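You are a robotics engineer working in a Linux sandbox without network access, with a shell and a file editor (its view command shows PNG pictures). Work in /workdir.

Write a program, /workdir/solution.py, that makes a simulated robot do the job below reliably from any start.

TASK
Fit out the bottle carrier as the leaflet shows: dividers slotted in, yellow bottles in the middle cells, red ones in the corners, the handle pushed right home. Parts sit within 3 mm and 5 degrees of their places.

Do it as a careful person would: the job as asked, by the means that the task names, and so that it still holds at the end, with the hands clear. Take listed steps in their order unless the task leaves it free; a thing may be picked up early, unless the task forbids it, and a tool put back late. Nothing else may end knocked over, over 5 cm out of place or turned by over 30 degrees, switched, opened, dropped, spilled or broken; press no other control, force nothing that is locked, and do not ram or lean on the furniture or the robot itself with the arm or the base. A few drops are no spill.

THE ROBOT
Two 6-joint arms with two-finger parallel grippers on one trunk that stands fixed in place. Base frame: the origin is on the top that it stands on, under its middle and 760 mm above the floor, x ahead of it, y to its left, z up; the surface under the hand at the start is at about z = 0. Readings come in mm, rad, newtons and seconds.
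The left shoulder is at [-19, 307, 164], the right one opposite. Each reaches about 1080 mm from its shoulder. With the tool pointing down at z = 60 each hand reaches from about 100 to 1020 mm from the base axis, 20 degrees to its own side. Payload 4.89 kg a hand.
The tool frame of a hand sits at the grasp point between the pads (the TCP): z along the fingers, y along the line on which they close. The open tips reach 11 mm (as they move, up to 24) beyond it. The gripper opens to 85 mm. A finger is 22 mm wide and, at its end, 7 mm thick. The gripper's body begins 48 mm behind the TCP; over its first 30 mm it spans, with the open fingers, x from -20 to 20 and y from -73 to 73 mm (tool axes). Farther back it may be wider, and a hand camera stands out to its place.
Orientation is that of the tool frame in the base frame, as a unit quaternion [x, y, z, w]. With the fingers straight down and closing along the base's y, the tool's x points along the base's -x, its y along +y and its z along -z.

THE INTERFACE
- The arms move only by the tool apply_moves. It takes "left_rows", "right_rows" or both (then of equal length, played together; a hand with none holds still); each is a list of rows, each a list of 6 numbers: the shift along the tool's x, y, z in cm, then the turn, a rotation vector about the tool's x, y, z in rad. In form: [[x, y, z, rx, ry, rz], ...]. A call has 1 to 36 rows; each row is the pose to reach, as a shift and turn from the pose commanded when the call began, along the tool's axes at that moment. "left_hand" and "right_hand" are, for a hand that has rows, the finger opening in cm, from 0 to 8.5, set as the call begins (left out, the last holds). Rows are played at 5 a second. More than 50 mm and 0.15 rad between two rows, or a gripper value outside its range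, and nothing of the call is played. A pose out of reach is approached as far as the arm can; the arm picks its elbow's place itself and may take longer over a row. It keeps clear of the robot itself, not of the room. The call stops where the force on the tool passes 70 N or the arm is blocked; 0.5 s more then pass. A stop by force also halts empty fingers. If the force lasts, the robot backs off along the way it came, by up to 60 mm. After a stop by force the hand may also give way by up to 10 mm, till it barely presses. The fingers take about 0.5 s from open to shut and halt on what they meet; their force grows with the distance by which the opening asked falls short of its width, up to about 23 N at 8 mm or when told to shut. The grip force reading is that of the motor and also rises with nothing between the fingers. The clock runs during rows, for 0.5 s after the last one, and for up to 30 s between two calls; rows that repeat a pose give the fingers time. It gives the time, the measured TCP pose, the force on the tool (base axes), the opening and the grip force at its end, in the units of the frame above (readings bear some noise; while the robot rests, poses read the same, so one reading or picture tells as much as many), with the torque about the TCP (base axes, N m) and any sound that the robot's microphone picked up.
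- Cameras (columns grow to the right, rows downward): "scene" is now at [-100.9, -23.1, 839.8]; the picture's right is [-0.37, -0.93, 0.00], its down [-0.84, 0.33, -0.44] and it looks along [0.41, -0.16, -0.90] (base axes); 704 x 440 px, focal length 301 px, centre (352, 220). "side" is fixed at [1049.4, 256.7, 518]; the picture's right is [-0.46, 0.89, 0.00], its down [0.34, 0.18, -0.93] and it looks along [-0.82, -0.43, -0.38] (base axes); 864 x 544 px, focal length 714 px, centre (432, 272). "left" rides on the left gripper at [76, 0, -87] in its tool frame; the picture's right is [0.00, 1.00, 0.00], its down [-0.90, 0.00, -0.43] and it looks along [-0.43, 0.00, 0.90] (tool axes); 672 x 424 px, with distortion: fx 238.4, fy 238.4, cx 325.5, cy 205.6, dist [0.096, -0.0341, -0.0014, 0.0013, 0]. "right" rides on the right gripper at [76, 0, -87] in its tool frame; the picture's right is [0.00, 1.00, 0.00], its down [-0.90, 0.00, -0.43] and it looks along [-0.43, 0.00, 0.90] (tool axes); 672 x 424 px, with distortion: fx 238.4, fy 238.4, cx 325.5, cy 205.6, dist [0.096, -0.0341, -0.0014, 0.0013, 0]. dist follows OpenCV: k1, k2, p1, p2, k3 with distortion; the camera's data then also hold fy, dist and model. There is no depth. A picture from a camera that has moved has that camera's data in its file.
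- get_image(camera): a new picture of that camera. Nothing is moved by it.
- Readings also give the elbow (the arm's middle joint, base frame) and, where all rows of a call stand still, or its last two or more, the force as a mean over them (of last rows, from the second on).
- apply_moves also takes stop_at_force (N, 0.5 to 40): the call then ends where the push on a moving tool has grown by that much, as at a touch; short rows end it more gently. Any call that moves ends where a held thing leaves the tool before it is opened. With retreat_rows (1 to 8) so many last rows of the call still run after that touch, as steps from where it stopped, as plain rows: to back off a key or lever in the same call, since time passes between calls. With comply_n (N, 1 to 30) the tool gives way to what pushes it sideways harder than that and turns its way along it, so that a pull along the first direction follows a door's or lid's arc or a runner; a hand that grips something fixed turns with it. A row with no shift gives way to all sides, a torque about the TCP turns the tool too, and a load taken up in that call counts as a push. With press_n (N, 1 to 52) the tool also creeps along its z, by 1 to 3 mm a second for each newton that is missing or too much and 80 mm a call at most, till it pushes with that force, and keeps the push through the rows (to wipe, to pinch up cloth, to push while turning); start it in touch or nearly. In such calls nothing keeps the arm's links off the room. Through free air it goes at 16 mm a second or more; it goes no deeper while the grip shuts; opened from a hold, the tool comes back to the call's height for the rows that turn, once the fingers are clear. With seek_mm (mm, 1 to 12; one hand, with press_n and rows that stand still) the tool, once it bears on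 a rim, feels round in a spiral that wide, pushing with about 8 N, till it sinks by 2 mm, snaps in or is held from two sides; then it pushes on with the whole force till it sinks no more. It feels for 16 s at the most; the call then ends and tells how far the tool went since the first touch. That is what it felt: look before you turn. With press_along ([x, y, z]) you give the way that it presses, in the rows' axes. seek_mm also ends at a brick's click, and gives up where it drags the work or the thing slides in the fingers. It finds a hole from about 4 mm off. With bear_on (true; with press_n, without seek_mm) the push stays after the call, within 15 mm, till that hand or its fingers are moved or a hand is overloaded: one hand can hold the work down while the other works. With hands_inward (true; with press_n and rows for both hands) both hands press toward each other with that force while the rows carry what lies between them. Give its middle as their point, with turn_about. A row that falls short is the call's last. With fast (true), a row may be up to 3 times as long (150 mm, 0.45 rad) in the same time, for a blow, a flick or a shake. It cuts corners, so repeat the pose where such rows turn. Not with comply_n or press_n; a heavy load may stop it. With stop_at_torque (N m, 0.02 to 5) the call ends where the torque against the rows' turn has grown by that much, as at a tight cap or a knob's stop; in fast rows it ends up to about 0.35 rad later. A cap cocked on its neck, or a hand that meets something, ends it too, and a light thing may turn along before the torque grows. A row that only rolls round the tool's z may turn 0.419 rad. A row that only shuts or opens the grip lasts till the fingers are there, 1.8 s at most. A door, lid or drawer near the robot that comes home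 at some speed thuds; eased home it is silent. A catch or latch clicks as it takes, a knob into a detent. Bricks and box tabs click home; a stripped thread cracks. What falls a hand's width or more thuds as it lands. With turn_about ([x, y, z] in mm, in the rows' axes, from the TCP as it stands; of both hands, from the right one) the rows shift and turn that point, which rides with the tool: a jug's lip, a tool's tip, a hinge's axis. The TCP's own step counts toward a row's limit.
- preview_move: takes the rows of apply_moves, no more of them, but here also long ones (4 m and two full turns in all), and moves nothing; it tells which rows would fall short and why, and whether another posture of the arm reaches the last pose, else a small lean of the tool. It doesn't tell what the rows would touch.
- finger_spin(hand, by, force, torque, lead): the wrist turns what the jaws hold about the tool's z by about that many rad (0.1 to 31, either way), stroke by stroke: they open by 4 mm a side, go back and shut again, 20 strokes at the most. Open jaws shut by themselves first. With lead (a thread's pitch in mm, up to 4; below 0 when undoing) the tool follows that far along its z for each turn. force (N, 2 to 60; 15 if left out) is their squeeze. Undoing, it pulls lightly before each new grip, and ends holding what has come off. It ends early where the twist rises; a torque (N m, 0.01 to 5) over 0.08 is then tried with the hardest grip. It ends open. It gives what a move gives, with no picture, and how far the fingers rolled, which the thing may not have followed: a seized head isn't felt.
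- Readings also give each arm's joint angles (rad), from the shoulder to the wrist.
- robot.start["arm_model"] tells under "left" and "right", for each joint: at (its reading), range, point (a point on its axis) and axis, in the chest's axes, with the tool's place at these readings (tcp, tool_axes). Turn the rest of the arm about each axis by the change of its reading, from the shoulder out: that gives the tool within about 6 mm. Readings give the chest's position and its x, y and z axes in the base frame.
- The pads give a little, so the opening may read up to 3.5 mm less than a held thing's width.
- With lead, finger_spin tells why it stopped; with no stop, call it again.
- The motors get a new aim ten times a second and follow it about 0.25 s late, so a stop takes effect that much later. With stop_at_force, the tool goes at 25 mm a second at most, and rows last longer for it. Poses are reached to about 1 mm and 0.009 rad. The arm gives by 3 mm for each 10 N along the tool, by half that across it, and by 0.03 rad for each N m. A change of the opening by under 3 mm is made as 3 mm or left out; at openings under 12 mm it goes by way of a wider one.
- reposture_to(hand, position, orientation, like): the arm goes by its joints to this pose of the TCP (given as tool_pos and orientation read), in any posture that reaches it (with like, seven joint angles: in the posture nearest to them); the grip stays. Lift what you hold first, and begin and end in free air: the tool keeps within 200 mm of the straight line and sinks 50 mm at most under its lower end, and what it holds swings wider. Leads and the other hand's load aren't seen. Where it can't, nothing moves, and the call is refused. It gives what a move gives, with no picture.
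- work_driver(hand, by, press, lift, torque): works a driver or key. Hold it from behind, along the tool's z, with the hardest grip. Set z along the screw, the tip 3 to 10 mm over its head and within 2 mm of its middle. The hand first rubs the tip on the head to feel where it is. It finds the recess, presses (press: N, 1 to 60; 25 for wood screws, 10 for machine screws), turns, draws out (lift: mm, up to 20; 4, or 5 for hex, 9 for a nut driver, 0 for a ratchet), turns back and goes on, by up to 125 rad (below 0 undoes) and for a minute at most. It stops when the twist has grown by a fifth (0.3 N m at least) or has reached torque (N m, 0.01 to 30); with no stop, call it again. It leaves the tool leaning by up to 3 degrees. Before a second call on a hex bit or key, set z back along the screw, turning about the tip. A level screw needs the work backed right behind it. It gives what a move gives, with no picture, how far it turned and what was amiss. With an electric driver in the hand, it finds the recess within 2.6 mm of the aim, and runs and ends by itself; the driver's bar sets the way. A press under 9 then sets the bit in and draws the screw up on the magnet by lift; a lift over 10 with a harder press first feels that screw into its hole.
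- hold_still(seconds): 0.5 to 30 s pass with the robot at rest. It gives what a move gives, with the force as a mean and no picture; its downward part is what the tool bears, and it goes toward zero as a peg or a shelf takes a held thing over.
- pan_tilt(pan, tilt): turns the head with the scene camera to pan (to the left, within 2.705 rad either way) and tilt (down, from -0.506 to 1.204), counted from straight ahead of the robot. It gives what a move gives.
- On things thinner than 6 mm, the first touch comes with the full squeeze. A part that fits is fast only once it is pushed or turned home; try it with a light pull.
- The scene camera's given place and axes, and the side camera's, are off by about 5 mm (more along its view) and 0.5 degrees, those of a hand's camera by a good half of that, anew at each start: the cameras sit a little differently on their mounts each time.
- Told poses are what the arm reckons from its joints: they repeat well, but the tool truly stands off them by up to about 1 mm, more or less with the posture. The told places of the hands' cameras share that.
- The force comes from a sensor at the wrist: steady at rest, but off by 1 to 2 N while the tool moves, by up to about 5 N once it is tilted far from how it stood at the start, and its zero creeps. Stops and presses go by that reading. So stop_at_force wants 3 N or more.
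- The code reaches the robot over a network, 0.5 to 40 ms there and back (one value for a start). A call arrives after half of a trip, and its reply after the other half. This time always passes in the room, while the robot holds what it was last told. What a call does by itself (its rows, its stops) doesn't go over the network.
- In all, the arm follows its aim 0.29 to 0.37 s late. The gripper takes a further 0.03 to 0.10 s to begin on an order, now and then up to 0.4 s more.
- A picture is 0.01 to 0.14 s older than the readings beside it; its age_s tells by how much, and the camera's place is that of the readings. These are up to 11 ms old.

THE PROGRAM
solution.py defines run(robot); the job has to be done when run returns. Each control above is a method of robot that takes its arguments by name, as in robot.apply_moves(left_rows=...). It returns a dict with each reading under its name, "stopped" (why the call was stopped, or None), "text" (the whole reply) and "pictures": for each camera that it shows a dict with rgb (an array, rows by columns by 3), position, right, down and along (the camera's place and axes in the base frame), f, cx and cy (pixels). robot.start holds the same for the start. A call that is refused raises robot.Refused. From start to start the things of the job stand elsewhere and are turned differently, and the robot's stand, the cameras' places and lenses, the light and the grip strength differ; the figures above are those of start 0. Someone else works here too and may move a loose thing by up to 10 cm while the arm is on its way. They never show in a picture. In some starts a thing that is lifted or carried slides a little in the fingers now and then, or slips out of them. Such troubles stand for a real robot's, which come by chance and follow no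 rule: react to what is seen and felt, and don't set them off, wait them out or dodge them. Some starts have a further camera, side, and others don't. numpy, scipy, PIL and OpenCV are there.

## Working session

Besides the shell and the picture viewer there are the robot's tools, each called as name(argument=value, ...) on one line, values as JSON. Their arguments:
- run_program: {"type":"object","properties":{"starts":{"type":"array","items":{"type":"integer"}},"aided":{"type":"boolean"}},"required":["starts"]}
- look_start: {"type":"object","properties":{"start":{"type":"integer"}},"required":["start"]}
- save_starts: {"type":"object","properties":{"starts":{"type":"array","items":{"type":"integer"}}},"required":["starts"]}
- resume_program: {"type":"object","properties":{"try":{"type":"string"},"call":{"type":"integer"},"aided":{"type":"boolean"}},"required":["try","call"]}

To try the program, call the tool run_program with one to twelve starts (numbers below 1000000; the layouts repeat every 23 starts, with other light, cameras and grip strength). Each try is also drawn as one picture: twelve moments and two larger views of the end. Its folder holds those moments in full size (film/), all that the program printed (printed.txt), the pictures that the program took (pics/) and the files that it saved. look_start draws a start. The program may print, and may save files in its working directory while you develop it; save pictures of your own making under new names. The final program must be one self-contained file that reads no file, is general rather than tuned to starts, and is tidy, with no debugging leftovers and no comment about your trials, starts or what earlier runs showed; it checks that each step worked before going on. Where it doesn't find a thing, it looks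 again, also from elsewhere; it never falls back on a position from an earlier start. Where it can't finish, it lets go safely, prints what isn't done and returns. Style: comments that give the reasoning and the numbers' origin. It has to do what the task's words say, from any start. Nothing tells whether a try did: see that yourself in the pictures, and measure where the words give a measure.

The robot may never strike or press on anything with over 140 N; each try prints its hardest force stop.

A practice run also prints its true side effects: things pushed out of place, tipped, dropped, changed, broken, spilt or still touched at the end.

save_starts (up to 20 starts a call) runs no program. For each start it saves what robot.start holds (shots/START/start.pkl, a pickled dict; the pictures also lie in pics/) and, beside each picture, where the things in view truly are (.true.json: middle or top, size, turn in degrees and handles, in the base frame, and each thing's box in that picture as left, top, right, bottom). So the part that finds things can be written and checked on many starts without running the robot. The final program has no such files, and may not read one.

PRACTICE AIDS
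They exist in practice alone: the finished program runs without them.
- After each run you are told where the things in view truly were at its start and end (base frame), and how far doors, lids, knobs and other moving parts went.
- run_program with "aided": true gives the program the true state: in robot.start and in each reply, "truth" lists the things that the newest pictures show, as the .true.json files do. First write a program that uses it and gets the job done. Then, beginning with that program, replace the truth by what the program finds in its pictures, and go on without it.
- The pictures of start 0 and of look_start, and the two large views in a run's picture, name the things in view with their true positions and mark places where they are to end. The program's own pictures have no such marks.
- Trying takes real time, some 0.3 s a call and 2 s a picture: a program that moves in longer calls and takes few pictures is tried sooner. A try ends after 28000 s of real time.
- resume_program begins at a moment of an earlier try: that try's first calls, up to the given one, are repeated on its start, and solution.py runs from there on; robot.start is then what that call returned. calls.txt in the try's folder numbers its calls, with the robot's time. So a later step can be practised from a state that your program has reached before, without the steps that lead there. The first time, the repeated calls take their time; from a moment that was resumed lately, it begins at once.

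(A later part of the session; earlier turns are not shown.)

```bash
cd /workdir; cat src/b_parts.py src/f_finding.py
```

```text
# ------------------------------------------------------------------ the parts
# All sizes were measured on the parts themselves. Each part's origin is the middle of its foot, its x runs
# along its length. The handle's origin is its tip, and its z runs towards the knob.

FLOOR = 8.0             # top of the carrier's bottom
WALL_TOP = 82.0
END_INNER, END_OUTER, END_TOP = 96.0, 106.0, 220.0
HALF_INNER, HALF_OUTER = 63.0, 71.0
END_SHAPE = [(71, 0), (71, 82), (22, 179.5), (22, 212), (14, 220)]  # an end board's half width over its height
HOLE_HEIGHT = 199.0
CELL = 66.0             # 60 mm cell + 6 mm divider
SHEET, CHAMFER = 6.0, 2.0
SLOT_WIDTH, SLOT_DEPTH = 7.0, 38.0
SHEET_SIZE = {"long": (191.0, 75.0), "short": (125.0, 92.0)}
SLOTS = {"long": (-CELL / 2, CELL / 2), "short": (0.0,)}
BOTTLE_RADIUS, BOTTLE_HEIGHT, CAP_RADIUS, CAP_FOOT, LIQUID_TOP = 28.0, 165.0, 15.4, 150.0, 108.0
ROD_RADIUS, ROD_LENGTH, KNOB_RADIUS, HANDLE_LENGTH = 8.0, 224.0, 13.0, 242.0
BOARD_TOP = 14.0        # the two boards on which the parts are laid out
CLIP_TOP = 38.0         # of the clips in which the dividers stand
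CRADLE = 31.0           # height of the handle's axis on its board

# Turned shapes as (radius, z) from bottom to top. Above its filling the bottle's glass hardly shows.
FILLING = [(25, 0), (BOTTLE_RADIUS, 3), (BOTTLE_RADIUS, 86), (24, 97), (19.4, LIQUID_TOP)]
CAP = [(CAP_RADIUS, CAP_FOOT), (CAP_RADIUS, BOTTLE_HEIGHT)]
ROD = [(ROD_RADIUS - 3, 0), (ROD_RADIUS, 3), (ROD_RADIUS, ROD_LENGTH)]
KNOB = [(KNOB_RADIUS, ROD_LENGTH), (KNOB_RADIUS, HANDLE_LENGTH - 4), (KNOB_RADIUS - 4, HANDLE_LENGTH)]
TURNED = {"bottle": (FILLING, CAP), "handle": (ROD, KNOB)}
# Seen from its side, as when it lies, none of the glass shows: the outline is that of the filling alone.
BARE_FILLING = [(25.8, 4), (26.8, 10), (26.8, 85), *FILLING[3:]]


def carrier_solids():
    solids = [box((-END_INNER, END_INNER), (-HALF_INNER, HALF_INNER), (0, FLOOR))]
    for s in (-1, 1):
        xs = (s * END_INNER, s * END_OUTER)
        solids.append(box((-END_INNER, END_INNER), (s * HALF_INNER, s * HALF_OUTER), (0, WALL_TOP)))
        solids.append(Solid([(x, t * y, z) for x in xs for t in (-1, 1) for y, z in END_SHAPE[:3]]))
        solids.append(Solid([(x, t * y, z) for x in xs for t in (-1, 1) for y, z in END_SHAPE[2:]]))
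    return solids


def leaves(kind):
    """A divider's stretches between its slots, each as the (x, z) of its eight corners, anticlockwise from the foot."""
    length, height = SHEET_SIZE[kind]
    cuts = [-length / 2, *(slot + s * SLOT_WIDTH / 2 for slot in SLOTS[kind] for s in (-1, 1)), length / 2]
    return [[(a + CHAMFER, 0), (b - CHAMFER, 0), (b, CHAMFER), (b, height - CHAMFER), (b - CHAMFER, height),
             (a + CHAMFER, height), (a, height - CHAMFER), (a, CHAMFER)] for a, b in zip(cuts[::2], cuts[1::2])]


def sheet_solids(kind):
    height = SHEET_SIZE[kind][1]
    web = (0, height - SLOT_DEPTH) if kind == "long" else (SLOT_DEPTH, height - CHAMFER)
    return [*(Solid([(x, s * SHEET / 2, z) for x, z in leaf for s in (-1, 1)]) for leaf in leaves(kind)),
            box((SLOTS[kind][0] - SLOT_WIDTH, SLOTS[kind][-1] + SLOT_WIDTH), (-SHEET / 2, SHEET / 2), web)]


SOLIDS = {
    "carrier": carrier_solids(),
    "long": sheet_solids("long"),
    "short": sheet_solids("short"),
    "bottle": [lathe([(28, 0), (28, 90), (24, 108), (14, 136)]), lathe([(16, 136), (16, BOTTLE_HEIGHT)])],
    "handle": [lathe(ROD), lathe(KNOB)],
    # The trunk's foot and the head's mast. Then bounds for what is not measured: the wall on the left, and at the
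    # table's far side the leaflet, which leans back on its easel, and the tableware.
    "fixtures": [box((-130, 80), (-60, 60), (0, 115)),
                 Solid([(x + dx, dy, z) for x, z in ((0, 100), (-110, 900)) for dx in (-25, 25) for dy in (-25, 25)]),
                 box((-800, 1200), (620, 900), (0, 1300)),
                 Solid([(x, y, z) for x, z in ((490, 70), (585, 270), (700, 270), (700, 70)) for y in (-900, -150)]),
                 box((525, 700), (45, 620), (0, 95)), box((555, 700), (170, 620), (0, 215))],
}
# What blocks the view: the same bodies, but of turned parts only a core that leaves their own outline free.
OPAQUE = SOLIDS | {kind: [lathe([(0.92 * r, z) for r, z in shape]) for shape in shapes] for kind, shapes in TURNED.items()}
OPAQUE["fixtures"] = SOLIDS["fixtures"][:1]     # not the mast, as the head's camera sits on its top


class Thing:
    """Something that has been located."""

    def __init__(self, kind, where, colour=None):
        self.kind, self.pose, self.colour = kind, where, colour


def middle(thing):
    corners = np.vstack([solid.corners for solid in SOLIDS[thing.kind]])
    return place(thing.pose, (corners.min(0) + corners.max(0)) / 2)


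def upright(thing):
    return angle_between(thing.pose[:3, 2], Z) < 10


def on_end(thing):
    return thing.kind in SHEET_SIZE and abs(thing.pose[2, 0]) > 0.9
# ------------------------------------------------------------------ finding things on the table

GRID = 2.0
REACH_X, REACH_Y = np.arange(70, 560, GRID), np.arange(-690, 500, GRID)     # the table, as far as both arms work on it
ON_SIDE = turn(Y, 90)       # lays a turned part down, its z along x


def tints(rgb):
    """How far (0 to 1) each colour is that of the light wood, of a bottle's cap or filling, or of the green knob."""
    r, g, b = np.moveaxis(rgb, -1, 0)
    warmth, hue = (r - b) / (r + 10), (g - b) / np.maximum(r - b, 1)     # hue: 0 for red, 0.52 for the wood, 0.65 for yellow

    def above(value, limit, width):
        return np.clip((value - limit) / width + 0.5, 0, 1)

    warm = above(warmth, 0.25, 0.15)
    return {"wood": warm * above(hue, 0.38, 0.15) * above(0.8, hue, 0.1),
            "red": warm * above(0.25, hue, 0.15),
            "yellow": warm * above(hue, 0.5, 0.15) * above(0.9, hue, 0.1),
            "green": above((g - np.maximum(r, b)) / (g + 10), 0.12, 0.15)}


def shows_colour(view, part, where):
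    """Whether a picture has the colour of a bottle's cap or the handle's knob where it would be at this pose."""
    heights, colour, least = ((160, 164), part.colour, 0.85) if part.kind == "bottle" else ((230, 234, 238), "green", 0.5)
    pixels = view.pixels(place(where, [(x, y, z) for x in (-6, 6) for y in (-6, 6) for z in heights]))
    return np.mean(view.framed(pixels) * tints(view.sample(pixels))[colour]) > least


def strip(start, end, half, y=0.0):
    return chain([(start, y - half), (end, y - half), (end, y + half), (start, y + half), (start, y - half)])


class Pattern:
    """What a resting thing shows from above, in a level plane at some height over its origin: edges, and coloured spots."""

    def __init__(self, kind, height, lines, spots, colours, repeat, attitude=np.eye(4)):
        self.kind, self.height, self.spots, self.colours, self.attitude = kind, height, np.array(spots, float), colours, attitude
        self.points, self.directions = strokes(lines, 8.0)
        self.yaws = np.arange(0, repeat, 3.0)       # after repeat degrees it looks the same


def sheet_pattern(kind):
    length, height = SHEET_SIZE[kind]
    ends = [((x, -SHEET / 2), (x, SHEET / 2)) for x in (-length / 2, length / 2)]
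    return Pattern(kind, height, strip(-length / 2, length / 2, SHEET / 2) + 2 * ends,
                   [(x * length, 0) for x in (-0.45, -0.3, -0.1, 0.1, 0.3, 0.45)], ["wood"], 180)


def fallen_sheet_pattern(kind):
    """Only the slots tell its foot from its top, so they count three times."""
    length, height = SHEET_SIZE[kind]
    slot = (height - SLOT_DEPTH, height) if kind == "long" else (0, SLOT_DEPTH)
    slots = [[(x + s * SLOT_WIDTH / 2, z) for z in slot] for x in SLOTS[kind] for s in (-1, 1)]
    return Pattern(kind, SHEET / 2, strip(-length / 2, length / 2, height / 2, height / 2) + 3 * slots,
                   [(x * length, z * height) for x in (-0.42, -0.1, 0.1, 0.42) for z in (0.1, 0.5, 0.9)], ["wood"], 360, turn(X, -90))


def handle_pattern(slope):
    """Its knob is higher than its tip by the slope, as it is on a flat top."""
    return Pattern("handle", 2 * slope, strip(0, ROD_LENGTH, ROD_RADIUS) + strip(ROD_LENGTH, HANDLE_LENGTH, KNOB_RADIUS),
                   [(x, y) for x in (229, 236) for y in (-5, 5)], ["green"], 360, turn(Y, -slope) @ ON_SIDE)


WALL_MIDDLE = (HALF_INNER + HALF_OUTER) / 2
PATTERNS = {
    "carrier": Pattern("carrier", WALL_TOP, [line for s in (-1, 1) for line in strip(-END_OUTER, END_OUTER, 4, s * WALL_MIDDLE)],
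                       [(u, v) for u in (-98, -50, 0, 50, 98) for v in (-WALL_MIDDLE, WALL_MIDDLE)], ["wood"], 180),
    "long": sheet_pattern("long"),
    "short": sheet_pattern("short"),
    "fallen long": fallen_sheet_pattern("long"),
    "fallen short": fallen_sheet_pattern("short"),
    "handle": handle_pattern(0),
    "fallen handle": handle_pattern(np.degrees((KNOB_RADIUS - ROD_RADIUS) / ROD_LENGTH)),
    "bottle": Pattern("bottle", BOTTLE_HEIGHT, chain([CAP_RADIUS * np.array([np.cos(a), np.sin(a)]) for a in np.linspace(0, 2 * np.pi, 25)]),
                      [(0, 0), (9, 0), (0, 9), (-9, 0), (0, -9)], ["red", "yellow"], 1),
    "fallen bottle": Pattern("bottle", 0, strip(0, 90, BOTTLE_RADIUS)[::2] + 3 * strip(CAP_FOOT, BOTTLE_HEIGHT, CAP_RADIUS),
                             [(8, 0), (75, 0), (95, 0), (157, -8), (157, 0), (157, 8)], ["red", "yellow"], 360, ON_SIDE),
}


def plan(views, z, things):
    """The views laid onto a level plane and averaged: edge votes and tints. Only what lies in the plane agrees in all."""
    points = np.stack([*np.meshgrid(REACH_X, REACH_Y), np.full((len(REACH_Y), len(REACH_X)), z)], -1)
    total, count = 0, 0
    for view in views:
        seen = view.sees(points[2::5, 2::5].reshape(-1, 3), things).reshape(points[2::5, 2::5].shape[:2])
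        seen = cv2.resize(seen.astype(np.float32), points.shape[1::-1])
        rgb = view.sample(view.pixels(points))
        colours = tints(rgb)
        total, count = total + seen * np.array([*soften(edge_votes(rgb), 1.0), *colours.values()]), count + seen
    mean = total / (count + 0.3)
    return mean[:BEARINGS], dict(zip(colours, mean[BEARINGS:]))


def candidates(views, pattern, base, things):
    """The likeliest places for a pattern whose origin is at the height base, the best first."""
    votes, colours = plan(views, base + pattern.height, things)
    rim = int(HANDLE_LENGTH / GRID) + 5
    layers = np.pad(np.array([*votes, *(colours[name] for name in pattern.colours)]), ((0, 0), (rim, rim), (rim, rim)))
    shape = votes.shape[1:]

    def mean(indices, points):
        total = np.zeros(shape, np.float32)
        for index, (x, y) in zip(indices, np.rint(points / GRID).astype(int) + rim):
            total += layers[index, y:y + shape[0], x:x + shape[1]]
        return total / len(points)

    best, best_yaw, best_colour = np.zeros(shape, np.float32), np.zeros(shape), np.zeros(shape, int)
    for yaw in pattern.yaws:
        R = turn(Z, yaw)[:2, :2].T
        edges = mean(bearing_index(pattern.directions @ R), pattern.points @ R)
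        for k in range(len(pattern.colours)):
            score = edges * mean([BEARINGS + k] * len(pattern.spots), pattern.spots @ R)
            better = score > best
            best[better], best_yaw[better], best_colour[better] = score[better], yaw, k
    rows, columns = np.nonzero((best == cv2.dilate(best, np.ones((13, 13), np.uint8))) & (best > 0.01))
    for row, column in sorted(zip(rows, columns), key=lambda at: -best[at]):
        where = shift(REACH_X[column], REACH_Y[row], base) @ turn(Z, best_yaw[row, column]) @ pattern.attitude
        colour = pattern.colours[best_colour[row, column]] if pattern.kind == "bottle" else None
        yield best[row, column], Thing(pattern.kind, where, colour)


def overlaps(thing, others):
    """Whether a thing would be inside the carrier, run through one of the others, or be one of them once more."""
    if thing.kind == "carrier":
        return False
    balls = place_balls(thing.pose, PART_BALLS[thing.kind])
    inside = [np.all(np.abs(place(inverse(other.pose), balls[:, :3])[:, :2]) < (END_OUTER, HALF_OUTER), axis=1).any()
              for other in others if other.kind == "carrier"]
    again = [np.linalg.norm(middle(other) - middle(thing)) < 25 for other in others if other.kind == thing.kind]
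    return any(inside) or any(again) or clearance(balls, others) < -4


def likelier(known, other, margin):
    """Of two fits the first, which is nearer to what was known before, unless the other one is clearly better.

    A pose at which nearly all of the thing is hidden fits well by chance, so it also has to explain more of the picture."""
    better = other and other.support > known.support + margin and other.support * other.count > known.support * known.count
    return other if better else known


def refit(views, thing, others, slack, search=True):
    """Fit a resting thing that may have been shifted by up to slack mm and turned a little."""
    vertical = np.arange(3) == np.argmax(np.abs(thing.pose[2, :3]))     # which of its own axes
    turnable = np.array([1, 1, thing.kind not in TURNED])

    def fit(height, tilt):
        ranges = np.r_[np.where(vertical, height, slack), np.where(vertical, 2 + slack / 3, tilt) * turnable]
        return Fit(views, thing, others, ranges, pose(middle(thing), thing.pose[:3, :3]), search)

    level = fit(1.5, 0)
    if search and (not vertical[2] if thing.kind in TURNED else vertical[1]):
        # One that lies on its side may be propped on a clip or on a board's edge, but it cannot sink into the table.
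        propped = fit(15, 25)
        if lowest(place_balls(propped.pose, PART_BALLS[thing.kind])) > -4:
            return likelier(level, propped, 0.1)
    return level
```

```bash
cd /workdir; cat src/e_vision.py; cat dev/t_420.py; cat dev/v4.py
```

```text
# ------------------------------------------------------------------ pictures


def nudge(step):
    """The pose of a small step: a shift in mm and a turn in degrees about x, y and z."""
    return pose(step[:3], rotation(np.radians(step[3:])))


CLEAR_EDGE = 0.04       # a change of 4 % a pixel is about three times what wood grain and noise give
BEARINGS = 12


def edge_votes(rgb):
    """For each of twelve bearings, how clearly (0 to 1) an edge runs that way at each pixel."""
    gx, gy = cv2.Sobel(rgb, -1, 1, 0, scale=1 / 8), cv2.Sobel(rgb, -1, 0, 1, scale=1 / 8)
    xx, xy, yy = (gx * gx).sum(2), (gx * gy).sum(2), (gy * gy).sum(2)
    # Relative to the local brightness, so that shade matters little; 40 keeps the grain of dark places down.
    power = (xx + yy) / (np.linalg.norm(cv2.blur(rgb, (7, 7)), axis=2) + 40) ** 2
    clear, doubled = power / (power + (2 * CLEAR_EDGE) ** 2), np.arctan2(-2 * xy, yy - xx)
    return np.array([clear * np.exp(6 * (np.cos(doubled - np.float32(2 * np.pi * k / BEARINGS)) - 1)) for k in range(BEARINGS)])


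def soften(votes, blur):
    """Blurred, so that a coarse search does not step over an edge, and less their surroundings, so that clutter earns nothing."""
    return np.array([cv2.GaussianBlur(layer, (0, 0), blur) - cv2.blur(layer, (21, 21)) for layer in votes])


def bearing_index(directions):
    return np.rint(np.arctan2(directions[..., 1], directions[..., 0]) * BEARINGS / np.pi).astype(int) % BEARINGS


def colour_cast(rgb):
    """A camera's gains for red, green and blue, from a picture that is mostly grey table.

    They are up to 17 % off, which is enough to give a yellow cap the hue of the wood."""
    colours = cv2.blur(rgb.astype(np.float32), (5, 5))[::6, ::6].reshape(-1, 3)
    colours, cast = colours[(colours.min(1) > 60) & (colours.max(1) < 250)], np.ones(3)     # neither in shade nor clipped
    for saturation in (0.3, 0.15, 0.1):
        greys = colours[(colours / cast).min(1) > (1 - saturation) * (colours / cast).max(1)]
        if len(greys) > 100:
            cast = np.median(greys / greys.mean(1, keepdims=True), axis=0)
    return cast


class View:
    """One picture, with the camera's pose and the balls of the robot that may stand in its way."""

    def __init__(self, picture, correction, blockers):
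        self.rgb = cv2.GaussianBlur(picture["rgb"].astype(np.float32), (0, 0), 0.6)
        axes = Rotation.from_matrix(np.array([picture["right"], picture["down"], picture["along"]]).T).as_matrix()
        self.told = pose(picture["position"], axes)
        self.pose = self.told @ correction
        self.focal = np.array([picture["f"], picture.get("fy", picture["f"])])
        self.centre = np.array([picture["cx"], picture["cy"]])
        self.distortion = picture.get("dist", np.zeros(5))
        self.blockers = blockers

    @cached_property
    def votes(self):
        """Edge votes for a coarse and for a fine search, as bytes to spare memory."""
        votes = edge_votes(self.rgb)
        return [np.rint(127 * soften(votes, blur)).astype(np.int8) for blur in (2.0, 0.7)]

    def pixels(self, points, camera=None):
        camera = self.pose if camera is None else camera
        local = (points - camera[:3, 3]) @ camera[:3, :3]
        x, y = (local[..., k] / np.maximum(local[..., 2], 1e-3) for k in (0, 1))
        k1, k2, p1, p2, k3 = self.distortion
        r2 = np.minimum(x * x + y * y, 2.6)     # beyond the picture's corners the polynomial would fold back
        stretch = 1 + r2 * (k1 + r2 * (k2 + r2 * k3))
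        x, y = np.clip(x, -9, 9), np.clip(y, -9, 9)
        bent = np.stack([x * stretch + 2 * p1 * x * y + p2 * (r2 + 2 * x * x), y * stretch + p1 * (r2 + 2 * y * y) + 2 * p2 * x * y], -1)
        return bent * self.focal + self.centre

    def framed(self, pixels, margin=3):
        return np.all((pixels > margin) & (pixels < np.array(self.rgb.shape[1::-1]) - 1 - margin), axis=-1)

    def sees(self, points, things):
        """Which points are in the picture and hidden neither by the robot nor by one of the things."""
        seen = self.framed(self.pixels(points))
        eye = self.pose[:3, 3]
        rays, balls = points[seen] - eye, self.blockers[:, :3] - eye
        reach = np.linalg.norm(rays, axis=1)[:, None]
        along = rays @ balls.T / reach
        blocked = (along > 0) & (along < reach) & ((balls ** 2).sum(1) - along ** 2 < self.blockers[:, 3] ** 2)
        seen[seen] = ~blocked.any(1)
        for thing in things:
            back = inverse(thing.pose)
            for solid in OPAQUE[thing.kind]:
                # Shrunk a little, so that a body does not hide its own edges.
                seen[seen] = ~solid.hides(place(back, eye), place(back, points[seen]), -0.3)
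        return seen

    def sample(self, pixels, image=None):
        image = self.rgb if image is None else image
        flat = pixels.reshape(len(pixels), -1, 2).astype(np.float32)
        return cv2.remap(image, flat, None, cv2.INTER_LINEAR, borderMode=cv2.BORDER_REPLICATE).reshape(*pixels.shape[:-1], *image.shape[2:])


# ------------------------------------------------------------------ outlines


def strokes(lines, spacing):
    """Points along straight lines, short of their ends, and the lines' directions there."""
    points, directions = [], []
    for a, b in np.array(lines, float):
        count = max(1, int(np.linalg.norm(b - a) / spacing))
        points.append(a + np.outer((np.arange(count) + 0.5) / count, b - a))
        directions.append(np.tile(unit(b - a), (count, 1)))
    return np.vstack(points), np.vstack(directions)


def chain(corners):
    return list(zip(corners, corners[1:]))


def carrier_outline():
    # The boards' edges are bevelled, so the inner ones show 0.9 and 0.4 mm outside the inner faces.
    end_inner, half_inner = END_INNER + 0.9, HALF_INNER + 0.4
    lines = []
    for s in (-1, 1):
        lines += [((-END_INNER, s * v, WALL_TOP), (END_INNER, s * v, WALL_TOP)) for v in (half_inner, HALF_OUTER)]
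        lines += chain([(-END_OUTER, s * HALF_OUTER, 0), (END_OUTER, s * HALF_OUTER, 0)])
        lines += chain([(s * END_OUTER, -HALF_OUTER, 0), (s * END_OUTER, HALF_OUTER, 0)])
        for u, shape in ((end_inner, END_SHAPE[1:4]), (END_OUTER, END_SHAPE[:4])):
            lines.append(((s * u, -14, END_TOP), (s * u, 14, END_TOP)))
            for t in (-1, 1):
                lines += chain([(s * u, t * v, z) for v, z in shape])
    return strokes(lines, 4.0)


def sheet_outline(kind, eye):
    height = SHEET_SIZE[kind][1]
    slot = (height - SLOT_DEPTH, height - CHAMFER) if kind == "long" else (CHAMFER, SLOT_DEPTH)
    along, across = [], []
    for leaf in leaves(kind):
        along += [(leaf[0], leaf[1]), (leaf[4], leaf[5])]
        for foot, brow in ((leaf[3], leaf[4]), (leaf[6], leaf[5])):     # the two chamfers at the leaf's top
            at_slot = abs(foot[0]) < 50
            along.append([(foot[0], z) for z in (slot if at_slot else (CHAMFER, height - CHAMFER))])
            beyond = np.sign(foot[0] - brow[0]) * (eye[0] - foot[0])
            if at_slot and kind == "short":     # the web above its slot leaves a dark groove beside each leaf
                across += [brow, (foot[0], height)]
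            elif beyond < height - eye[2]:      # the chamfer faces away from the eye
                across.append(brow)
            else:
                across += [foot, brow] if at_slot and beyond > 0 else [foot]
    # Seen edge-on from above, as in the hand, only the short edges across its top tell where a divider is along its
    # length and how it is pitched. The long ones are then thinned out, or their slight bias would outvote these.
    edge_on = abs(eye[1]) < 8 and eye[2] > height + 30
    lengthwise = strokes([[(x, s * SHEET / 2, z) for x, z in line] for line in along for s in (-1, 1)], 25 if edge_on else 4)
    crosswise = strokes([((x, -1.8, z), (x, 1.8, z)) for x, z in across], 0.6 if edge_on else 1.2)
    return np.vstack([lengthwise[0], crosswise[0]]), np.vstack([lengthwise[1], crosswise[1]])


def turned_outline(shape, eye):
    """The silhouette of a turned shape with flat ends, and the whole rim of an end that faces the eye."""
    out, bearing = np.hypot(*eye[:2]), np.arctan2(eye[1], eye[0])
    rings = np.array([(0, shape[0][1]), *shape, (0, shape[-1][1])], float)
    rise = np.diff(rings, axis=0)
    # A point of a band faces the eye where swing * cos(its angle from the eye's bearing) + level > 0.
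    swing, level = rise[:, 1] * out, -rise[:, 1] * rings[:-1, 0] - rise[:, 0] * (eye[2] - rings[:-1, 1])
    lines = []
    for k, (radius, z) in enumerate(shape):
        angles = np.linspace(-np.pi, np.pi, int(2 * radius) + 1)
        facing = np.cos((angles[1:] + angles[:-1]) / 2)[:, None] * swing[k:k + 2] + level[k:k + 2] > 0
        arcs = chain([(radius * np.cos(bearing + a), radius * np.sin(bearing + a), z) for a in angles])
        lines += [arc for arc, (below, above) in zip(arcs, facing) if below != above or (above and k in (0, len(shape) - 1))]
        if k and abs(level[k]) < swing[k]:
            for a in bearing + np.arccos(-level[k] / swing[k]) * np.array([-1, 1]):
                lines.append([(r * np.cos(a), r * np.sin(a), height) for r, height in shape[k - 1:k + 1]])
    return lines


CARRIER_OUTLINE = carrier_outline()


def outline(thing, eye):
    """Points on the edges that a thing may show to an eye (in its own frame), and the edges' directions."""
    if thing.kind == "carrier":
        return CARRIER_OUTLINE
    if thing.kind in SHEET_SIZE:
        return sheet_outline(thing.kind, eye)
    shapes = (BARE_FILLING, CAP) if thing.kind == "bottle" and thing.pose[2, 2] < 0.5 else TURNED[thing.kind]
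    return strokes([line for shape in shapes for line in turned_outline(shape, eye)], 4.0)


class Edges:
    """The edges of a thing as one view should show them."""

    def __init__(self, view, thing, others):
        points, directions = outline(thing, place(inverse(thing.pose), view.pose[:3, 3]))
        world = place(thing.pose, points)
        at = view.pixels(world)
        run = view.pixels(place(thing.pose, points + directions)) - at
        # An edge that points at the camera has no direction in the picture.
        keep = np.linalg.norm(run, axis=1) * np.linalg.norm(world - view.pose[:3, 3], axis=1) > 0.25 * view.focal[0]
        keep[keep] = view.sees(world[keep], [thing, *others])
        self.view, self.points, self.at, self.along = view, points[keep], at[keep], unit(run[keep])
        self.across = self.along[:, ::-1] * (1, -1)

    def shifts(self, where, camera=None):
        """How far each edge point moves across its edge when thing and camera are at these poses."""
        return ((self.view.pixels(place(where, self.points), camera) - self.at) * self.across).sum(1)

    def votes(self, poses, fine):
        """For each of many poses of the thing, the sum of the picture's votes along its edges."""
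        table = self.view.votes[fine]
        pixels = self.view.pixels(self.points @ poses[:, :3, :3].transpose(0, 2, 1) + poses[:, None, :3, 3])
        columns, rows = np.moveaxis(np.rint(pixels).astype(int), -1, 0)
        return table[bearing_index(self.along), np.clip(rows, 0, table.shape[1] - 1), np.clip(columns, 0, table.shape[2] - 1)].sum(1)

    def nearest(self, spread):
        """For each point the offset of the clearest edge within about spread pixels, and that edge's weight from 0 to 1."""
        if not len(self.at):
            return np.zeros((2, 0))
        steps = np.arange(-5.5, 5.6, 0.5)
        grid = (self.at[:, None, None] + steps[:, None, None] * self.across[:, None, None]
                + np.array([-1.5, 0, 1.5])[:, None] * self.along[:, None, None])
        colours = self.view.sample(grid).mean(2)
        sharp = np.linalg.norm(colours[:, 2:] - colours[:, :-2], axis=2) / (np.linalg.norm(colours, axis=2).mean(1, keepdims=True) + 40)
        before, peak, after, offsets = sharp[:, :-2], sharp[:, 1:-1], sharp[:, 2:], steps[2:-2]
        weight = np.where((peak > before) & (peak >= after), peak ** 2 / (peak ** 2 + CLEAR_EDGE ** 2), 0)
        best = (weight * np.exp(-0.5 * (offsets / spread) ** 2)).argmax(1)
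        a, b, c, w = (values[np.arange(len(best)), best] for values in (before, peak, after, weight))
        return offsets[best] + 0.25 * (a - c) / np.minimum(a - 2 * b + c, -1e-9) * (w > 0), w


def slopes(function, count):
    """The derivatives of a function of so many numbers, at zero."""
    zero = function(np.zeros(count))
    return np.array([(function(0.05 * step) - zero) / 0.05 for step in np.eye(count)]).T


def robust_step(slope, offsets, weights, prior, scale):
    """The least-squares step that explains the offsets, with outliers set aside. prior = (value so far, spread)."""
    step = np.zeros(slope.shape[1])
    for narrow in (3, 2, 1.4, 1, 1):
        w = weights / (1 + ((offsets - slope @ step) / (narrow * scale)) ** 2) ** 2
        normal = slope.T @ (w[:, None] * slope) + np.diag(prior[1] ** -2.0)
        step = np.linalg.solve(normal, slope.T @ (w * offsets) - prior[0] / prior[1] ** 2)
    return step, normal


class Fit:
    """A thing's pose after fitting its outline to pictures. Of the count outline points in view, the share support lies on edges."""

    def __init__(self, views, thing, others, ranges, pivot=None, search=True):
        """ranges: how far the thing may be off along and about each axis of the pivot frame (its own if None)."""
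        self.views, self.thing, self.others = views, thing, [other for other in others if other is not thing]
        self.free, self.pivot = np.flatnonzero(ranges), thing.pose if pivot is None else pivot
        ranges = np.array(ranges, float)[self.free]
        # In pixels. A bottle shows the edge of its glass against a light ground, and that of its filling against a dark one.
        on_edge = 1.2 if thing.kind == "bottle" else 0.8
        self.pose, self.support, self.count, self.numbers = thing.pose, 0.0, 0, np.zeros(len(ranges))
        for spread in [None] * search + [2.5, 1.5, 1.2]:
            edges = [Edges(view, Thing(thing.kind, self.pose), self.others) for view in views]
            slope = slopes(lambda step: np.concatenate([e.shifts(self.moved(self.numbers + step)[0]) for e in edges]), len(ranges))
            self.count = len(slope)
            if self.count < 12:
                self.support = 0.0
                return
            if spread is None:
                step = self.search(edges, slope, ranges)
            else:
                offsets, weights = np.hstack([e.nearest(spread) for e in edges])
                step, normal = robust_step(slope, offsets, weights, (self.numbers, ranges / 3), 0.8)
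                self.support = float(np.mean(weights * (np.abs(offsets - slope @ step) < on_edge)))
            self.numbers = self.numbers + step
            self.pose = self.moved(self.numbers)[0]
        self.spread = np.sqrt(np.diag(np.linalg.inv(normal)))

    def moved(self, numbers):
        """The thing's pose for each row of numbers."""
        steps = np.zeros((len(np.atleast_2d(numbers)), 6))
        steps[:, self.free] = numbers
        poses = np.tile(np.eye(4), (len(steps), 1, 1))
        poses[:, :3, :3], poses[:, :3, 3] = Rotation.from_rotvec(steps[:, 3:], degrees=True).as_matrix(), steps[:, :3]
        return self.pivot @ poses @ (inverse(self.pivot) @ self.thing.pose)

    def search(self, edges, slope, ranges):
        """Of all steps within the ranges, the one that lays most of the outline on edges. Coarse to fine."""
        pixel = 1 / np.maximum(np.percentile(np.abs(slope), 90, axis=0), 1e-3)     # what shifts the outline by a pixel
        centres, extent = np.zeros((1, len(ranges))), ranges
        for fine, stride in enumerate((2.5, 1.0)):
            counts = np.maximum(2 * extent / (stride * pixel), 1)
            while counts.prod() * len(centres) > 4000:
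                counts = np.maximum(0.9 * counts, 1)
            counts = np.rint(counts).astype(int) | 1
            axes = [(np.arange(n) - n // 2) * 2 * r / n for n, r in zip(counts, extent)]
            steps = (centres[:, None] + np.stack(np.meshgrid(*axes), -1).reshape(-1, len(ranges))).reshape(-1, len(ranges))
            poses = self.moved(steps)
            centres = steps[np.argsort(-sum(e.votes(poses, fine) for e in edges))[:10]]
            extent = np.minimum(extent, 1.5 * extent / counts)
        return centres[0]


def calibrate(views, carrier, others):
    """The correction of a camera's told mount, and the carrier's pose, from views of the carrier from several sides."""
    # Each view is first fitted by itself, as the mount's error puts the carrier elsewhere in each.
    edges, others = [], [other for other in others if other is not carrier]
    for view in views:
        fit = Fit([view], carrier, others, (15, 15, 0, 0, 0, 5))
        fit = Fit([view], Thing("carrier", fit.pose), others, (9, 9, 16, 0, 0, 1.5))
        fit = Fit([view], Thing("carrier", fit.pose), others, (4, 4, 7, 0.8, 0.8, 1.5), search=False)
        if fit.support > 0.5:
            edges.append(Edges(view, Thing("carrier", fit.pose), others))
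    if len(edges) < 2:
        return None
    # A mount is off by about 3 mm, more along the view, and 0.3 degrees; the tool stands off its told place by up to 1 mm.
    spreads = np.r_[3, 3, 6, 0.4, 0.4, 0.4, 20, 20, 5, [0.25] * 3 * len(edges)]
    numbers = np.zeros(len(spreads))

    def shifts(n):
        where = carrier.pose @ nudge([n[6], n[7], 0, 0, 0, n[8]])
        return np.concatenate([e.shifts(where, pose(off) @ e.view.told @ nudge(n[:6])) for e, off in zip(edges, n[9:].reshape(-1, 3))])

    offsets, weights = np.hstack([e.nearest(1.2) for e in edges])
    for scale in (8, 1.5, 0.7):
        slope = slopes(lambda step: shifts(numbers + step), len(numbers))
        numbers += robust_step(slope, offsets - shifts(numbers), weights / 4, (numbers, spreads), scale)[0]
    return nudge(numbers[:6]), carrier.pose @ nudge([numbers[6], numbers[7], 0, 0, 0, numbers[8]])
from lib import *
import json
RUN='050_start420'
def pic(k):
    f=glob.glob(f'/workdir/runs/{RUN}/pics/{k:03d}_*.png')[0]; j=json.load(open(f[:-3]+'json'))
    return dict(j,rgb=cv2.imread(f)[:,:,::-1].copy()),f.split('_')[-1][:-4]
ref=lview('047_start229',14); CAM=inverse(toolof(ref.p,'left'))@ref.told
print(CAM.round(2))
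def view(k,mount=np.eye(4),w=85):
    p,c=pic(k); v=View(p,mount,np.zeros((0,4))); v.tool=v.told@inverse(CAM)
    b=place_balls(v.tool,gripper_balls(w)); v.blockers=b[np.linalg.norm(b[:,:3]-v.told[:3,3],axis=1)>b[:,3]+30]; return v
car=Thing('carrier',pose((225,-117,0))@turn(Z,-90)); fix=Thing('fixtures',np.eye(4))
M={}
for h,ks in (('right',(9,12,15)),('left',(24,26,29))):
    r=calibrate([view(k) for k in ks],car,[fix,car]); M[h]=r[0]; print(h,r[0][:3,3].round(1),np.degrees(rotation_vector(r[0])).round(2),r[1][:3,3].round(1))
pickle.dump(M,open('m420.pkl','wb'))
if __name__=='__main__':
  for k in (76,78,110,112,115,119):
    v=view(k,M['left'],6); print(k,v.tool[:3,3].round(1),'lean',angle_between(v.tool[:3,2],-Z).round(1))
import cv2,sys,numpy as np,glob,json
run=sys.argv[1]; ims=[]
for i in sys.argv[2:]:
    f=glob.glob(f'/workdir/runs/{run}/pics/{int(i):03d}_*.png')[0]; im=cv2.imread(f); im=cv2.resize(im,(672,424))
    j=json.load(open(f[:-3]+'json')); print(i,np.round(j['position'],1))
    im=np.clip(im*1.4,0,255).astype(np.uint8); cv2.putText(im,i,(8,22),0,.7,(0,255,255),2); ims.append(im)
while len(ims)%3: ims.append(ims[0]*0)
cv2.imwrite('m.png',np.vstack([np.hstack(ims[k:k+3]) for k in range(0,len(ims),3)]))
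```

```bash
cd /workdir; sed -n 60,175p runs/051_start641/calls.txt | cut -c1-220; ls runs/051_start641; ls runs/051_start641/pics | grep png | sed -n 1,80p | tr '\n' ' '
```

```text
60 187.8 s apply_moves
61 189.6 s apply_moves
62 194.1 s apply_moves
63 195.1 s pan_tilt
64 195.1 s get_image
65 198.9 s apply_moves
66 198.9 s get_image
67 200.9 s apply_moves
68 200.9 s get_image
69 204.6 s apply_moves
70 208.3 s apply_moves
71 208.3 s get_image
72 210.2 s apply_moves
73 210.2 s get_image
74 221.8 s apply_moves
75 221.9 s get_image
76 228.2 s apply_moves
77 228.2 s get_image
78 232.3 s apply_moves
79 234.2 s apply_moves
80 236.5 s apply_moves
81 252.1 s apply_moves
82 252.1 s get_image
83 260.0 s apply_moves
84 260.1 s get_image
85 263.0 s apply_moves
86 263.0 s get_image
87 265.6 s apply_moves
88 265.6 s get_image
89 269.8 s apply_moves
90 271.3 s apply_moves
91 273.0 s apply_moves
92 275.7 s apply_moves
93 278.8 s apply_moves
94 285.7 s apply_moves
95 288.1 s apply_moves
96 293.0 s apply_moves
97 297.1 s apply_moves
98 297.1 s get_image
99 306.2 s apply_moves
100 306.2 s get_image
101 310.0 s apply_moves
102 311.6 s apply_moves
103 316.5 s apply_moves
104 319.8 s apply_moves
105 324.6 s apply_moves
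106 328.8 s apply_moves
107 328.8 s get_image
108 333.5 s apply_moves
109 337.4 s apply_moves
110 338.4 s pan_tilt
111 338.4 s get_image
112 342.3 s apply_moves
113 342.3 s get_image
114 344.2 s apply_moves
115 344.2 s get_image
116 347.9 s apply_moves
117 351.6 s apply_moves
118 351.6 s get_image
119 353.5 s apply_moves
120 353.5 s get_image
121 365.3 s apply_moves
122 365.3 s get_image
123 374.7 s apply_moves
124 374.7 s get_image
125 378.4 s apply_moves
126 380.0 s apply_moves
127 381.7 s apply_moves
128 384.1 s apply_moves
129 392.9 s apply_moves
130 392.9 s get_image
131 399.8 s apply_moves
132 401.5 s apply_moves
133 404.2 s apply_moves
134 406.3 s apply_moves
135 412.8 s apply_moves
136 413.8 s pan_tilt
137 413.8 s get_image
138 417.7 s apply_moves
139 417.7 s get_image
140 419.6 s apply_moves
141 419.6 s get_image
142 423.3 s apply_moves
143 427.0 s apply_moves
144 427.0 s get_image
145 428.9 s apply_moves
146 428.9 s get_image
147 455.7 s apply_moves
148 455.7 s get_image
149 458.0 s apply_moves
150 458.0 s get_image
151 460.5 s apply_moves
152 460.5 s get_image
153 462.9 s apply_moves
154 462.9 s get_image
155 496.5 s apply_moves
156 500.3 s apply_moves
157 500.3 s get_image
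158 502.6 s apply_moves
159 502.6 s get_image
160 505.1 s apply_moves
161 505.1 s get_image
162 507.4 s apply_moves
163 507.4 s get_image
164 541.1 s apply_moves
165 545.5 s apply_moves
166 552.3 s apply_moves
167 555.0 s apply_moves
168 557.1 s apply_moves
169 561.0 s apply_moves
170 562.0 s pan_tilt
171 562.0 s get_image
172 565.9 s apply_moves
173 565.9 s get_image
174 567.8 s apply_moves
175 567.8 s get_image
calls.txt
film
film.png
pics
printed.txt
solution.py
000_left.png 000_right.png 000_scene.png 000_side.png 007_scene.png 009_right.png 012_right.png 015_right.png 017_right.png 020_right.png 024_left.png 026_left.png 029_left.png 031_left.png 034_left.png 037_left.png 040_left.png 047_left.png 050_left.png 052_left.png 056_left.png 058_left.png 070_left.png 073_left.png 083_scene.png 085_right.png 087_right.png 091_left.png 093_left.png 096_left.png 098_left.png 105_left.png 107_left.png 109_left.png 112_left.png 123_right.png 126_right.png 134_left.png 138_scene.png 140_right.png 142_right.png 145_left.png 147_left.png 150_left.png 152_left.png 159_left.png 167_scene.png 169_right.png 171_right.png 174_left.png 176_left.png 179_left.png 181_left.png 183_left.png 185_left.png 189_right.png 191_right.png 193_right.png 195_right.png 204_scene.png 206_right.png 208_right.png 211_left.png 213_left.png 216_left.png 218_left.png 220_left.png 222_left.png 226_right.png 228_right.png 230_right.png 232_right.png 251_scene.png 253_right.png 255_right.png 258_left.png 260_left.png 263_left.png 265_left.png 267_left.png 
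```

```bash
cd /workdir/dev; python v4.py 051_start641 138 150 152 159 167 169 171 174 176
```

```text
138 [-9.89e+01  1.00e-01  8.38e+02]
150 [442.8 -52.6 383.9]
152 [441.3 -51.5 195. ]
159 [435.8 -86.7 158.3]
167 [-9.89e+01  1.00e-01  8.38e+02]
169 [ 346.5 -295.4  449.8]
171 [ 326.6 -415.4  449.6]
174 [347.1  64.7 451.4]
176 [326.7 185.2 451.1]
```

View /workdir/dev/m.png

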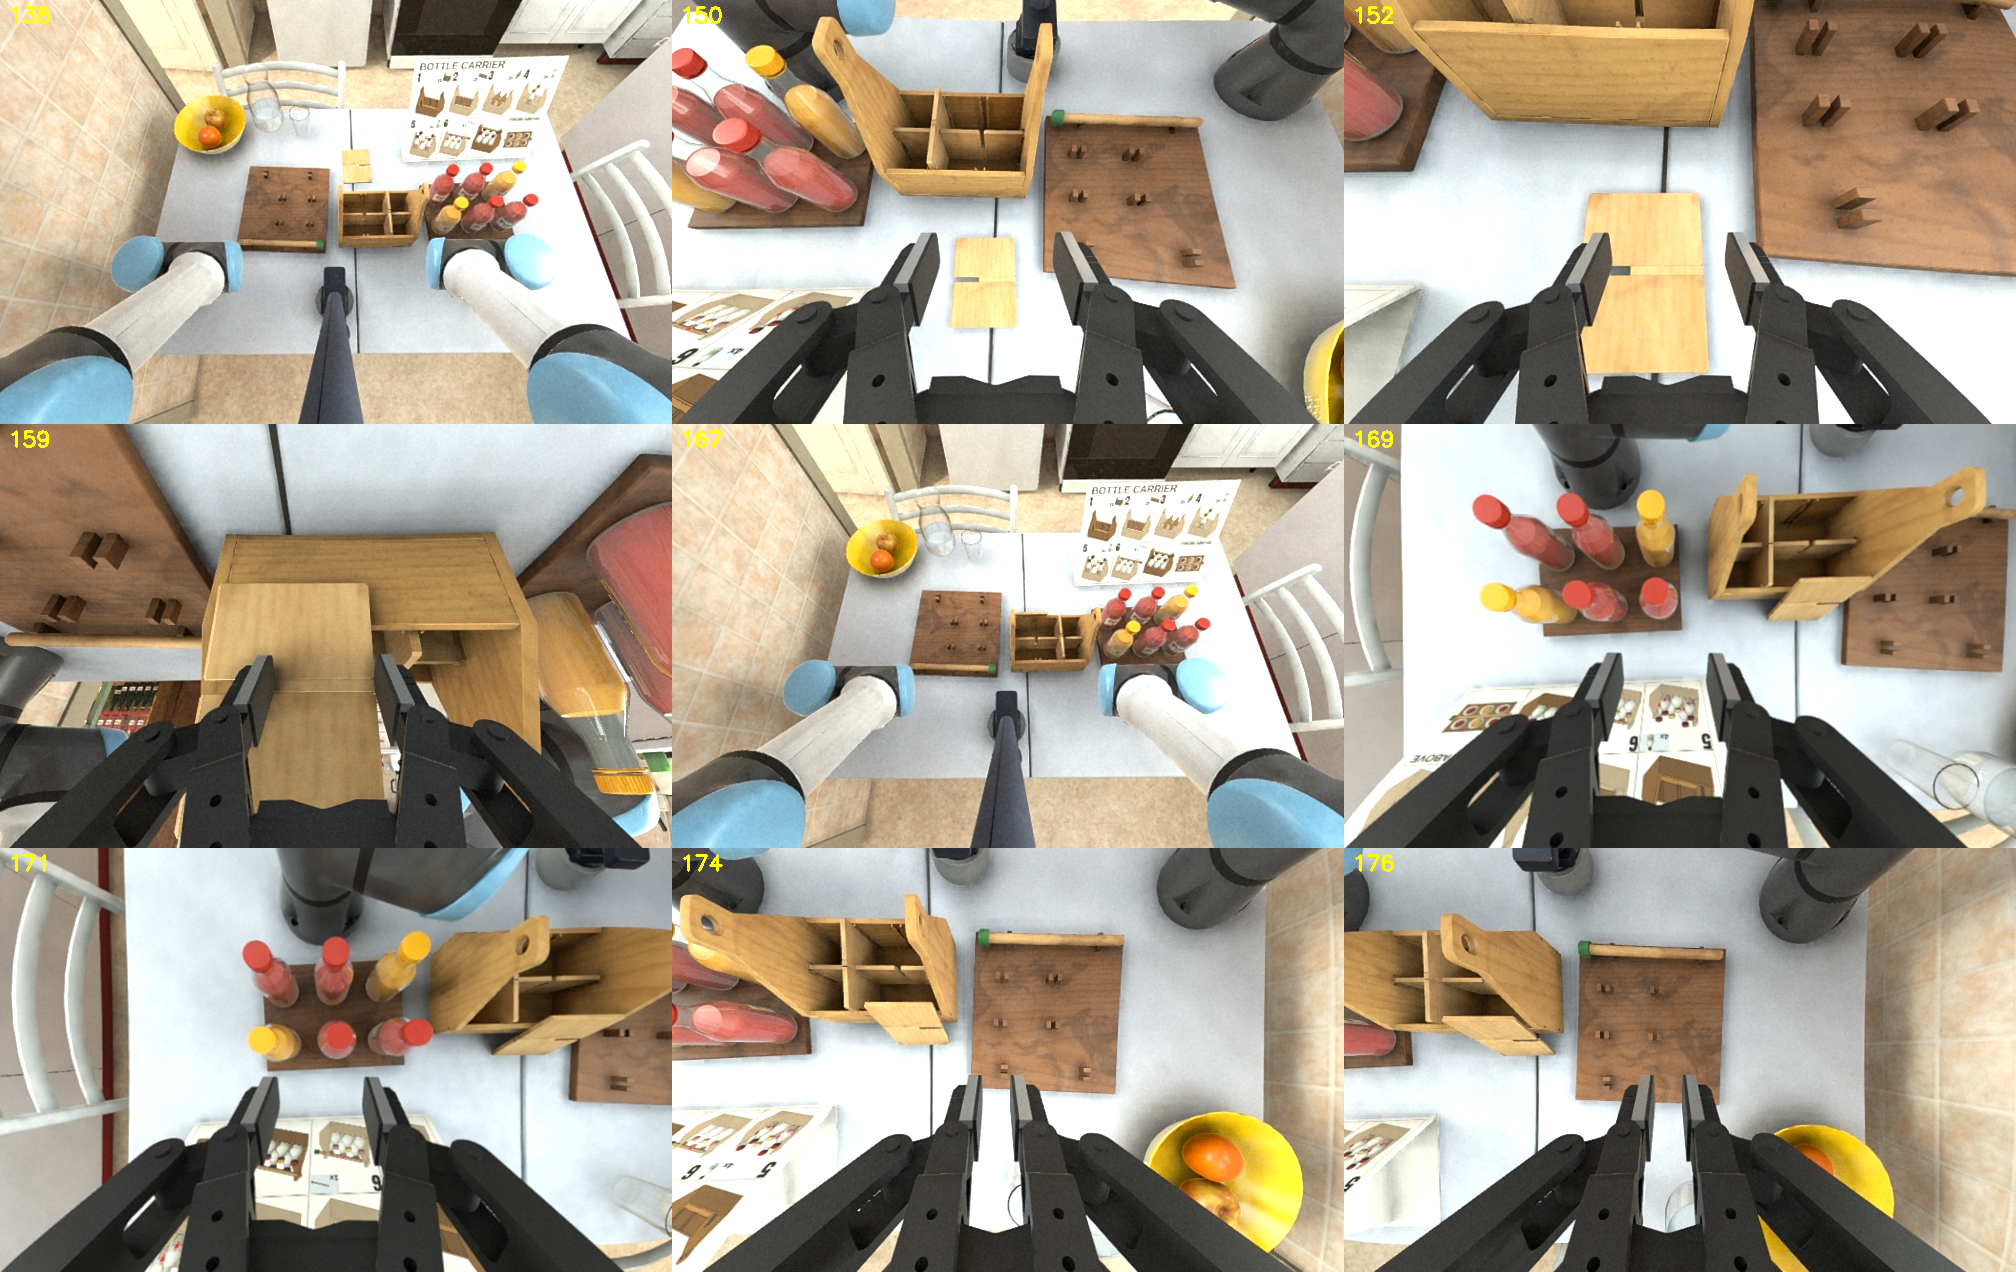

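```bash
cd /workdir/dev; cat lib.py sub.py build.py; cat resume.py | head -40; nproc; sed -n 1,122p ../src/a_geometry.py | grep -n "def "
```

```text
import glob,pickle,sys,os,time
sys.path.insert(0,'/workdir/dev')
for _f in sorted(glob.glob('/workdir/src/[a-z]_*.py')): exec(compile(open(_f).read(),_f,'exec'))
_d=pickle.load(open('/workdir/shots/12/start.pkl','rb'))
ARMS={h:Arm(h,_d['arm_model'][h],np.array(_d['chest position'])) for h in HANDS}
def load(f): return pickle.load(open(f,'rb'))
def toolof(p,h): n=p['now']; return pose(n[h+'_tool_pos'],Rotation.from_quat(n[h+'_orientation']).as_matrix())
def blockers(p):
    n=p['now']; cam=np.array(p['position'])
    b=np.vstack([x for h in HANDS for x in (*ARMS[h].links(np.delete(n[h+'_joint angles'],2)),place_balls(toolof(p,h),gripper_balls(n[h+'_width'])))])
    return b[np.linalg.norm(b[:,:3]-cam,axis=1)>b[:,3]+30]
def view(f,corr=np.eye(4)):
    p=load(f) if isinstance(f,str) else f; v=View(p,corr,blockers(p)); v.p=p; v.name=f if isinstance(f,str) else ''; return v
NAMES={'long':'long divider','short':'short divider','handle':'carrier handle','carrier':'bottle carrier'}
def true_pose(kind,t):
    c=np.array(t['centre'])
    if kind=='carrier': return pose((*c[:2],0))@turn(Z,t['yaw'])
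    if kind in('long','short'): return pose(c)@turn(Z,t['yaw'])@shift(0,0,-t['size'][2]/2)
    if kind=='bottle': return pose((*c[:2],t['foot_top_z'][0]))
    return pose(c)@turn(Z,t['yaw']+90)@shift(-121)@turn(Y,90)
def true_things(truth):
    out=[]
    for t in truth:
        kind=next((k for k,v in NAMES.items() if v==t['name']),'bottle' if 'small' in t['name'] else None)
        if kind: th=Thing(kind,true_pose(kind,t),t['name'].split()[1] if kind=='bottle' else None); th.t=t; out.append(th)
    return out
def draw(v,items,scale=2,crop=None,gain=1.3,label=''):
    im=np.clip(cv2.resize(v.p['rgb'][:,:,::-1],None,fx=scale,fy=scale,interpolation=cv2.INTER_CUBIC)*float(gain),0,255).astype(np.uint8)
    for th,others in items:
        e=Edges(v,th,others)
        if not len(e.at): continue
        o,w=e.nearest(1.2)
        for a,oo,ww in zip(e.at,o,w):
            c=(0,255,0) if abs(oo)<.8 and ww>.4 else (0,0,255) if ww>.4 else (255,128,0)
            cv2.circle(im,tuple(np.rint(((a+.5)*scale-.5)*16).astype(int)),16,c,-1,cv2.LINE_AA,4)
    if crop: im=im[int(crop[1]*scale):int(crop[3]*scale),int(crop[0]*scale):int(crop[2]*scale)].copy()
    cv2.putText(im,label or os.path.basename(v.name),(8,22),0,.6,(0,255,255),2); return im
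def sheet(ims,cols,out='/workdir/dev/m.png'):
    H=max(i.shape[0] for i in ims);W=max(i.shape[1] for i in ims)
    ims=[cv2.copyMakeBorder(i,0,H-i.shape[0],0,W-i.shape[1],0) for i in ims]
    while len(ims)%cols: ims.append(np.zeros_like(ims[0]))
    cv2.imwrite(out,np.vstack([np.hstack(ims[i:i+cols]) for i in range(0,len(ims),cols)]))
np.set_printoptions(precision=2,suppress=True,linewidth=170)
@lru_cache(None)
def cal(run):
    out={}
    for h,tag in(('right','r'),('left','l')):
        V=[view(f) for f in sorted(glob.glob(f'/workdir/runs/{run}/*cal{tag}.pkl'))]
        oth=[t for t in true_things(V[0].p['truth']) if t.kind!='carrier']
        y={'0':-117,'2':-117,'7':-117,'8':-17}[run.split('start')[1]]
        out[h],out['C']=calibrate(V,Thing('carrier',pose((228,y-4,0))@turn(Z,-88)),oth)
    out['scene']=np.eye(4); return out
def cview(run,i):
    f=glob.glob(f'/workdir/runs/{run}/{i:03d}_*pkl')[0] if isinstance(i,int) else i; p=load(f); v=view(p,cal(run)[p['camera']]); v.name=f; return v
def lview(run,i):
    f=glob.glob(f'/workdir/runs/{run}/{i:03d}_*pkl')[0]; p=load(f); v=view(p,p['mount']); v.name=f
    v.things=[Thing(k,T,c) for k,T,c,s in p['things']]; v.carrier=next((t for t in v.things if t.kind=='carrier'),None)
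    v.held=next((v.things[i] for i,G in p['load'].values()),None); return v
def raw(v,scale=2,crop=None,gain=1.3): return draw(v,[],scale,crop,gain)
def sub(f,a,b,n=1):
    f='/workdir/'+f; s=open(f).read(); assert s.count(a)>=1,(f,a); open(f,'w').write(s.replace(a,b,n))
import glob,sys
s='\n\n'.join(open(f).read().rstrip('\n')+'\n' for f in sorted(glob.glob('/workdir/src/[a-z]_*.py')))
for extra in sys.argv[1:]: s+='\n\n'+open(f'/workdir/dev/{extra}.py').read()
open('/workdir/solution.py','w').write(s); compile(s,'solution.py','exec'); print(len(s.split('\n')),'lines')
"""python resume.py RUN PIC script : builds solution.py = src + tail + state of that picture + dev/script.py (defines trial(job))."""
import sys,glob,pickle,base64,subprocess,numpy as np
run,pic,script=sys.argv[1],int(sys.argv[2]),sys.argv[3]
P=[pickle.load(open(f,'rb')) for f in sorted(glob.glob(f'/workdir/runs/{run}/[0-9]*.pkl'))[:pic]]
p=P[-1]; mounts={q['camera']:q['mount'].tolist() for q in P}
n=int(run.split('start')[1]); st=pickle.load(open(f'/workdir/shots/{n%23}/start.pkl','rb'))
state=dict(mounts=mounts,things=[(k,T.tolist(),c,s) for k,T,c,s in p['things']],load={h:(i,G.tolist()) for h,(i,G) in p['load'].items()},now=p['now'],arm_model=st['arm_model'])
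state['now']={k:v for k,v in state['now'].items() if k!='text'}
open('/workdir/dev/state.py','w').write(f'''_STATE={state!r}
def _run(robot):
    robot.start={{**_STATE['now'],'arm_model':_STATE['arm_model']}}
    job=Job(robot); s=job.scene; s.things.clear()
    for k,T,c,seated in _STATE['things']:
        t=Thing(k.replace('mast','fixtures'),np.array(T),c); s.things.append(t)
        if k=='carrier': s.carrier=t
        if seated: s.seats[t]=inverse(s.carrier.pose)@t.pose
    s.mounts.update({{k:np.array(v) for k,v in _STATE['mounts'].items()}})
    for h,(i,G) in _STATE['load'].items(): job.body.load[h]=(s.things[i],np.array(G)); job.origin=s.things[i].pose; job.hold=HOLDS[s.things[i].kind]
    trial(job)
''')
subprocess.run(['python','/workdir/dev/build.py','tail','state',script])
calls=[l.split() for l in open(f'/workdir/runs/{run}/calls.txt') if 'get_image' in l]; print('try',run,'call',calls[pic-1+len(calls)-len(glob.glob(f"/workdir/runs/{run}/[0-9]*.pkl"))][0])
2
17:def unit(v):
22:def cross(a, b):
26:def pose(position=(0, 0, 0), axes=np.eye(3)):
32:def shift(x=0.0, y=0.0, z=0.0):
36:def rotation(vector):
40:def rotation_vector(R):
44:def turn(axis, degrees):
48:def inverse(T):
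53:def place(T, points):
57:def heading(v):
61:def angle_between(a, b):
65:def gap(A, B):
70:def close(A, B, limits):
74:def hand_down(position, yaw=0.0, lean=0.0, roll=0.0):
85:    def __init__(self, corners):
98:    def distance(self, points):
102:    def hides(self, eye, points, skin):
114:def box(xs, ys, zs):
118:def lathe(profile, sides=12):
```

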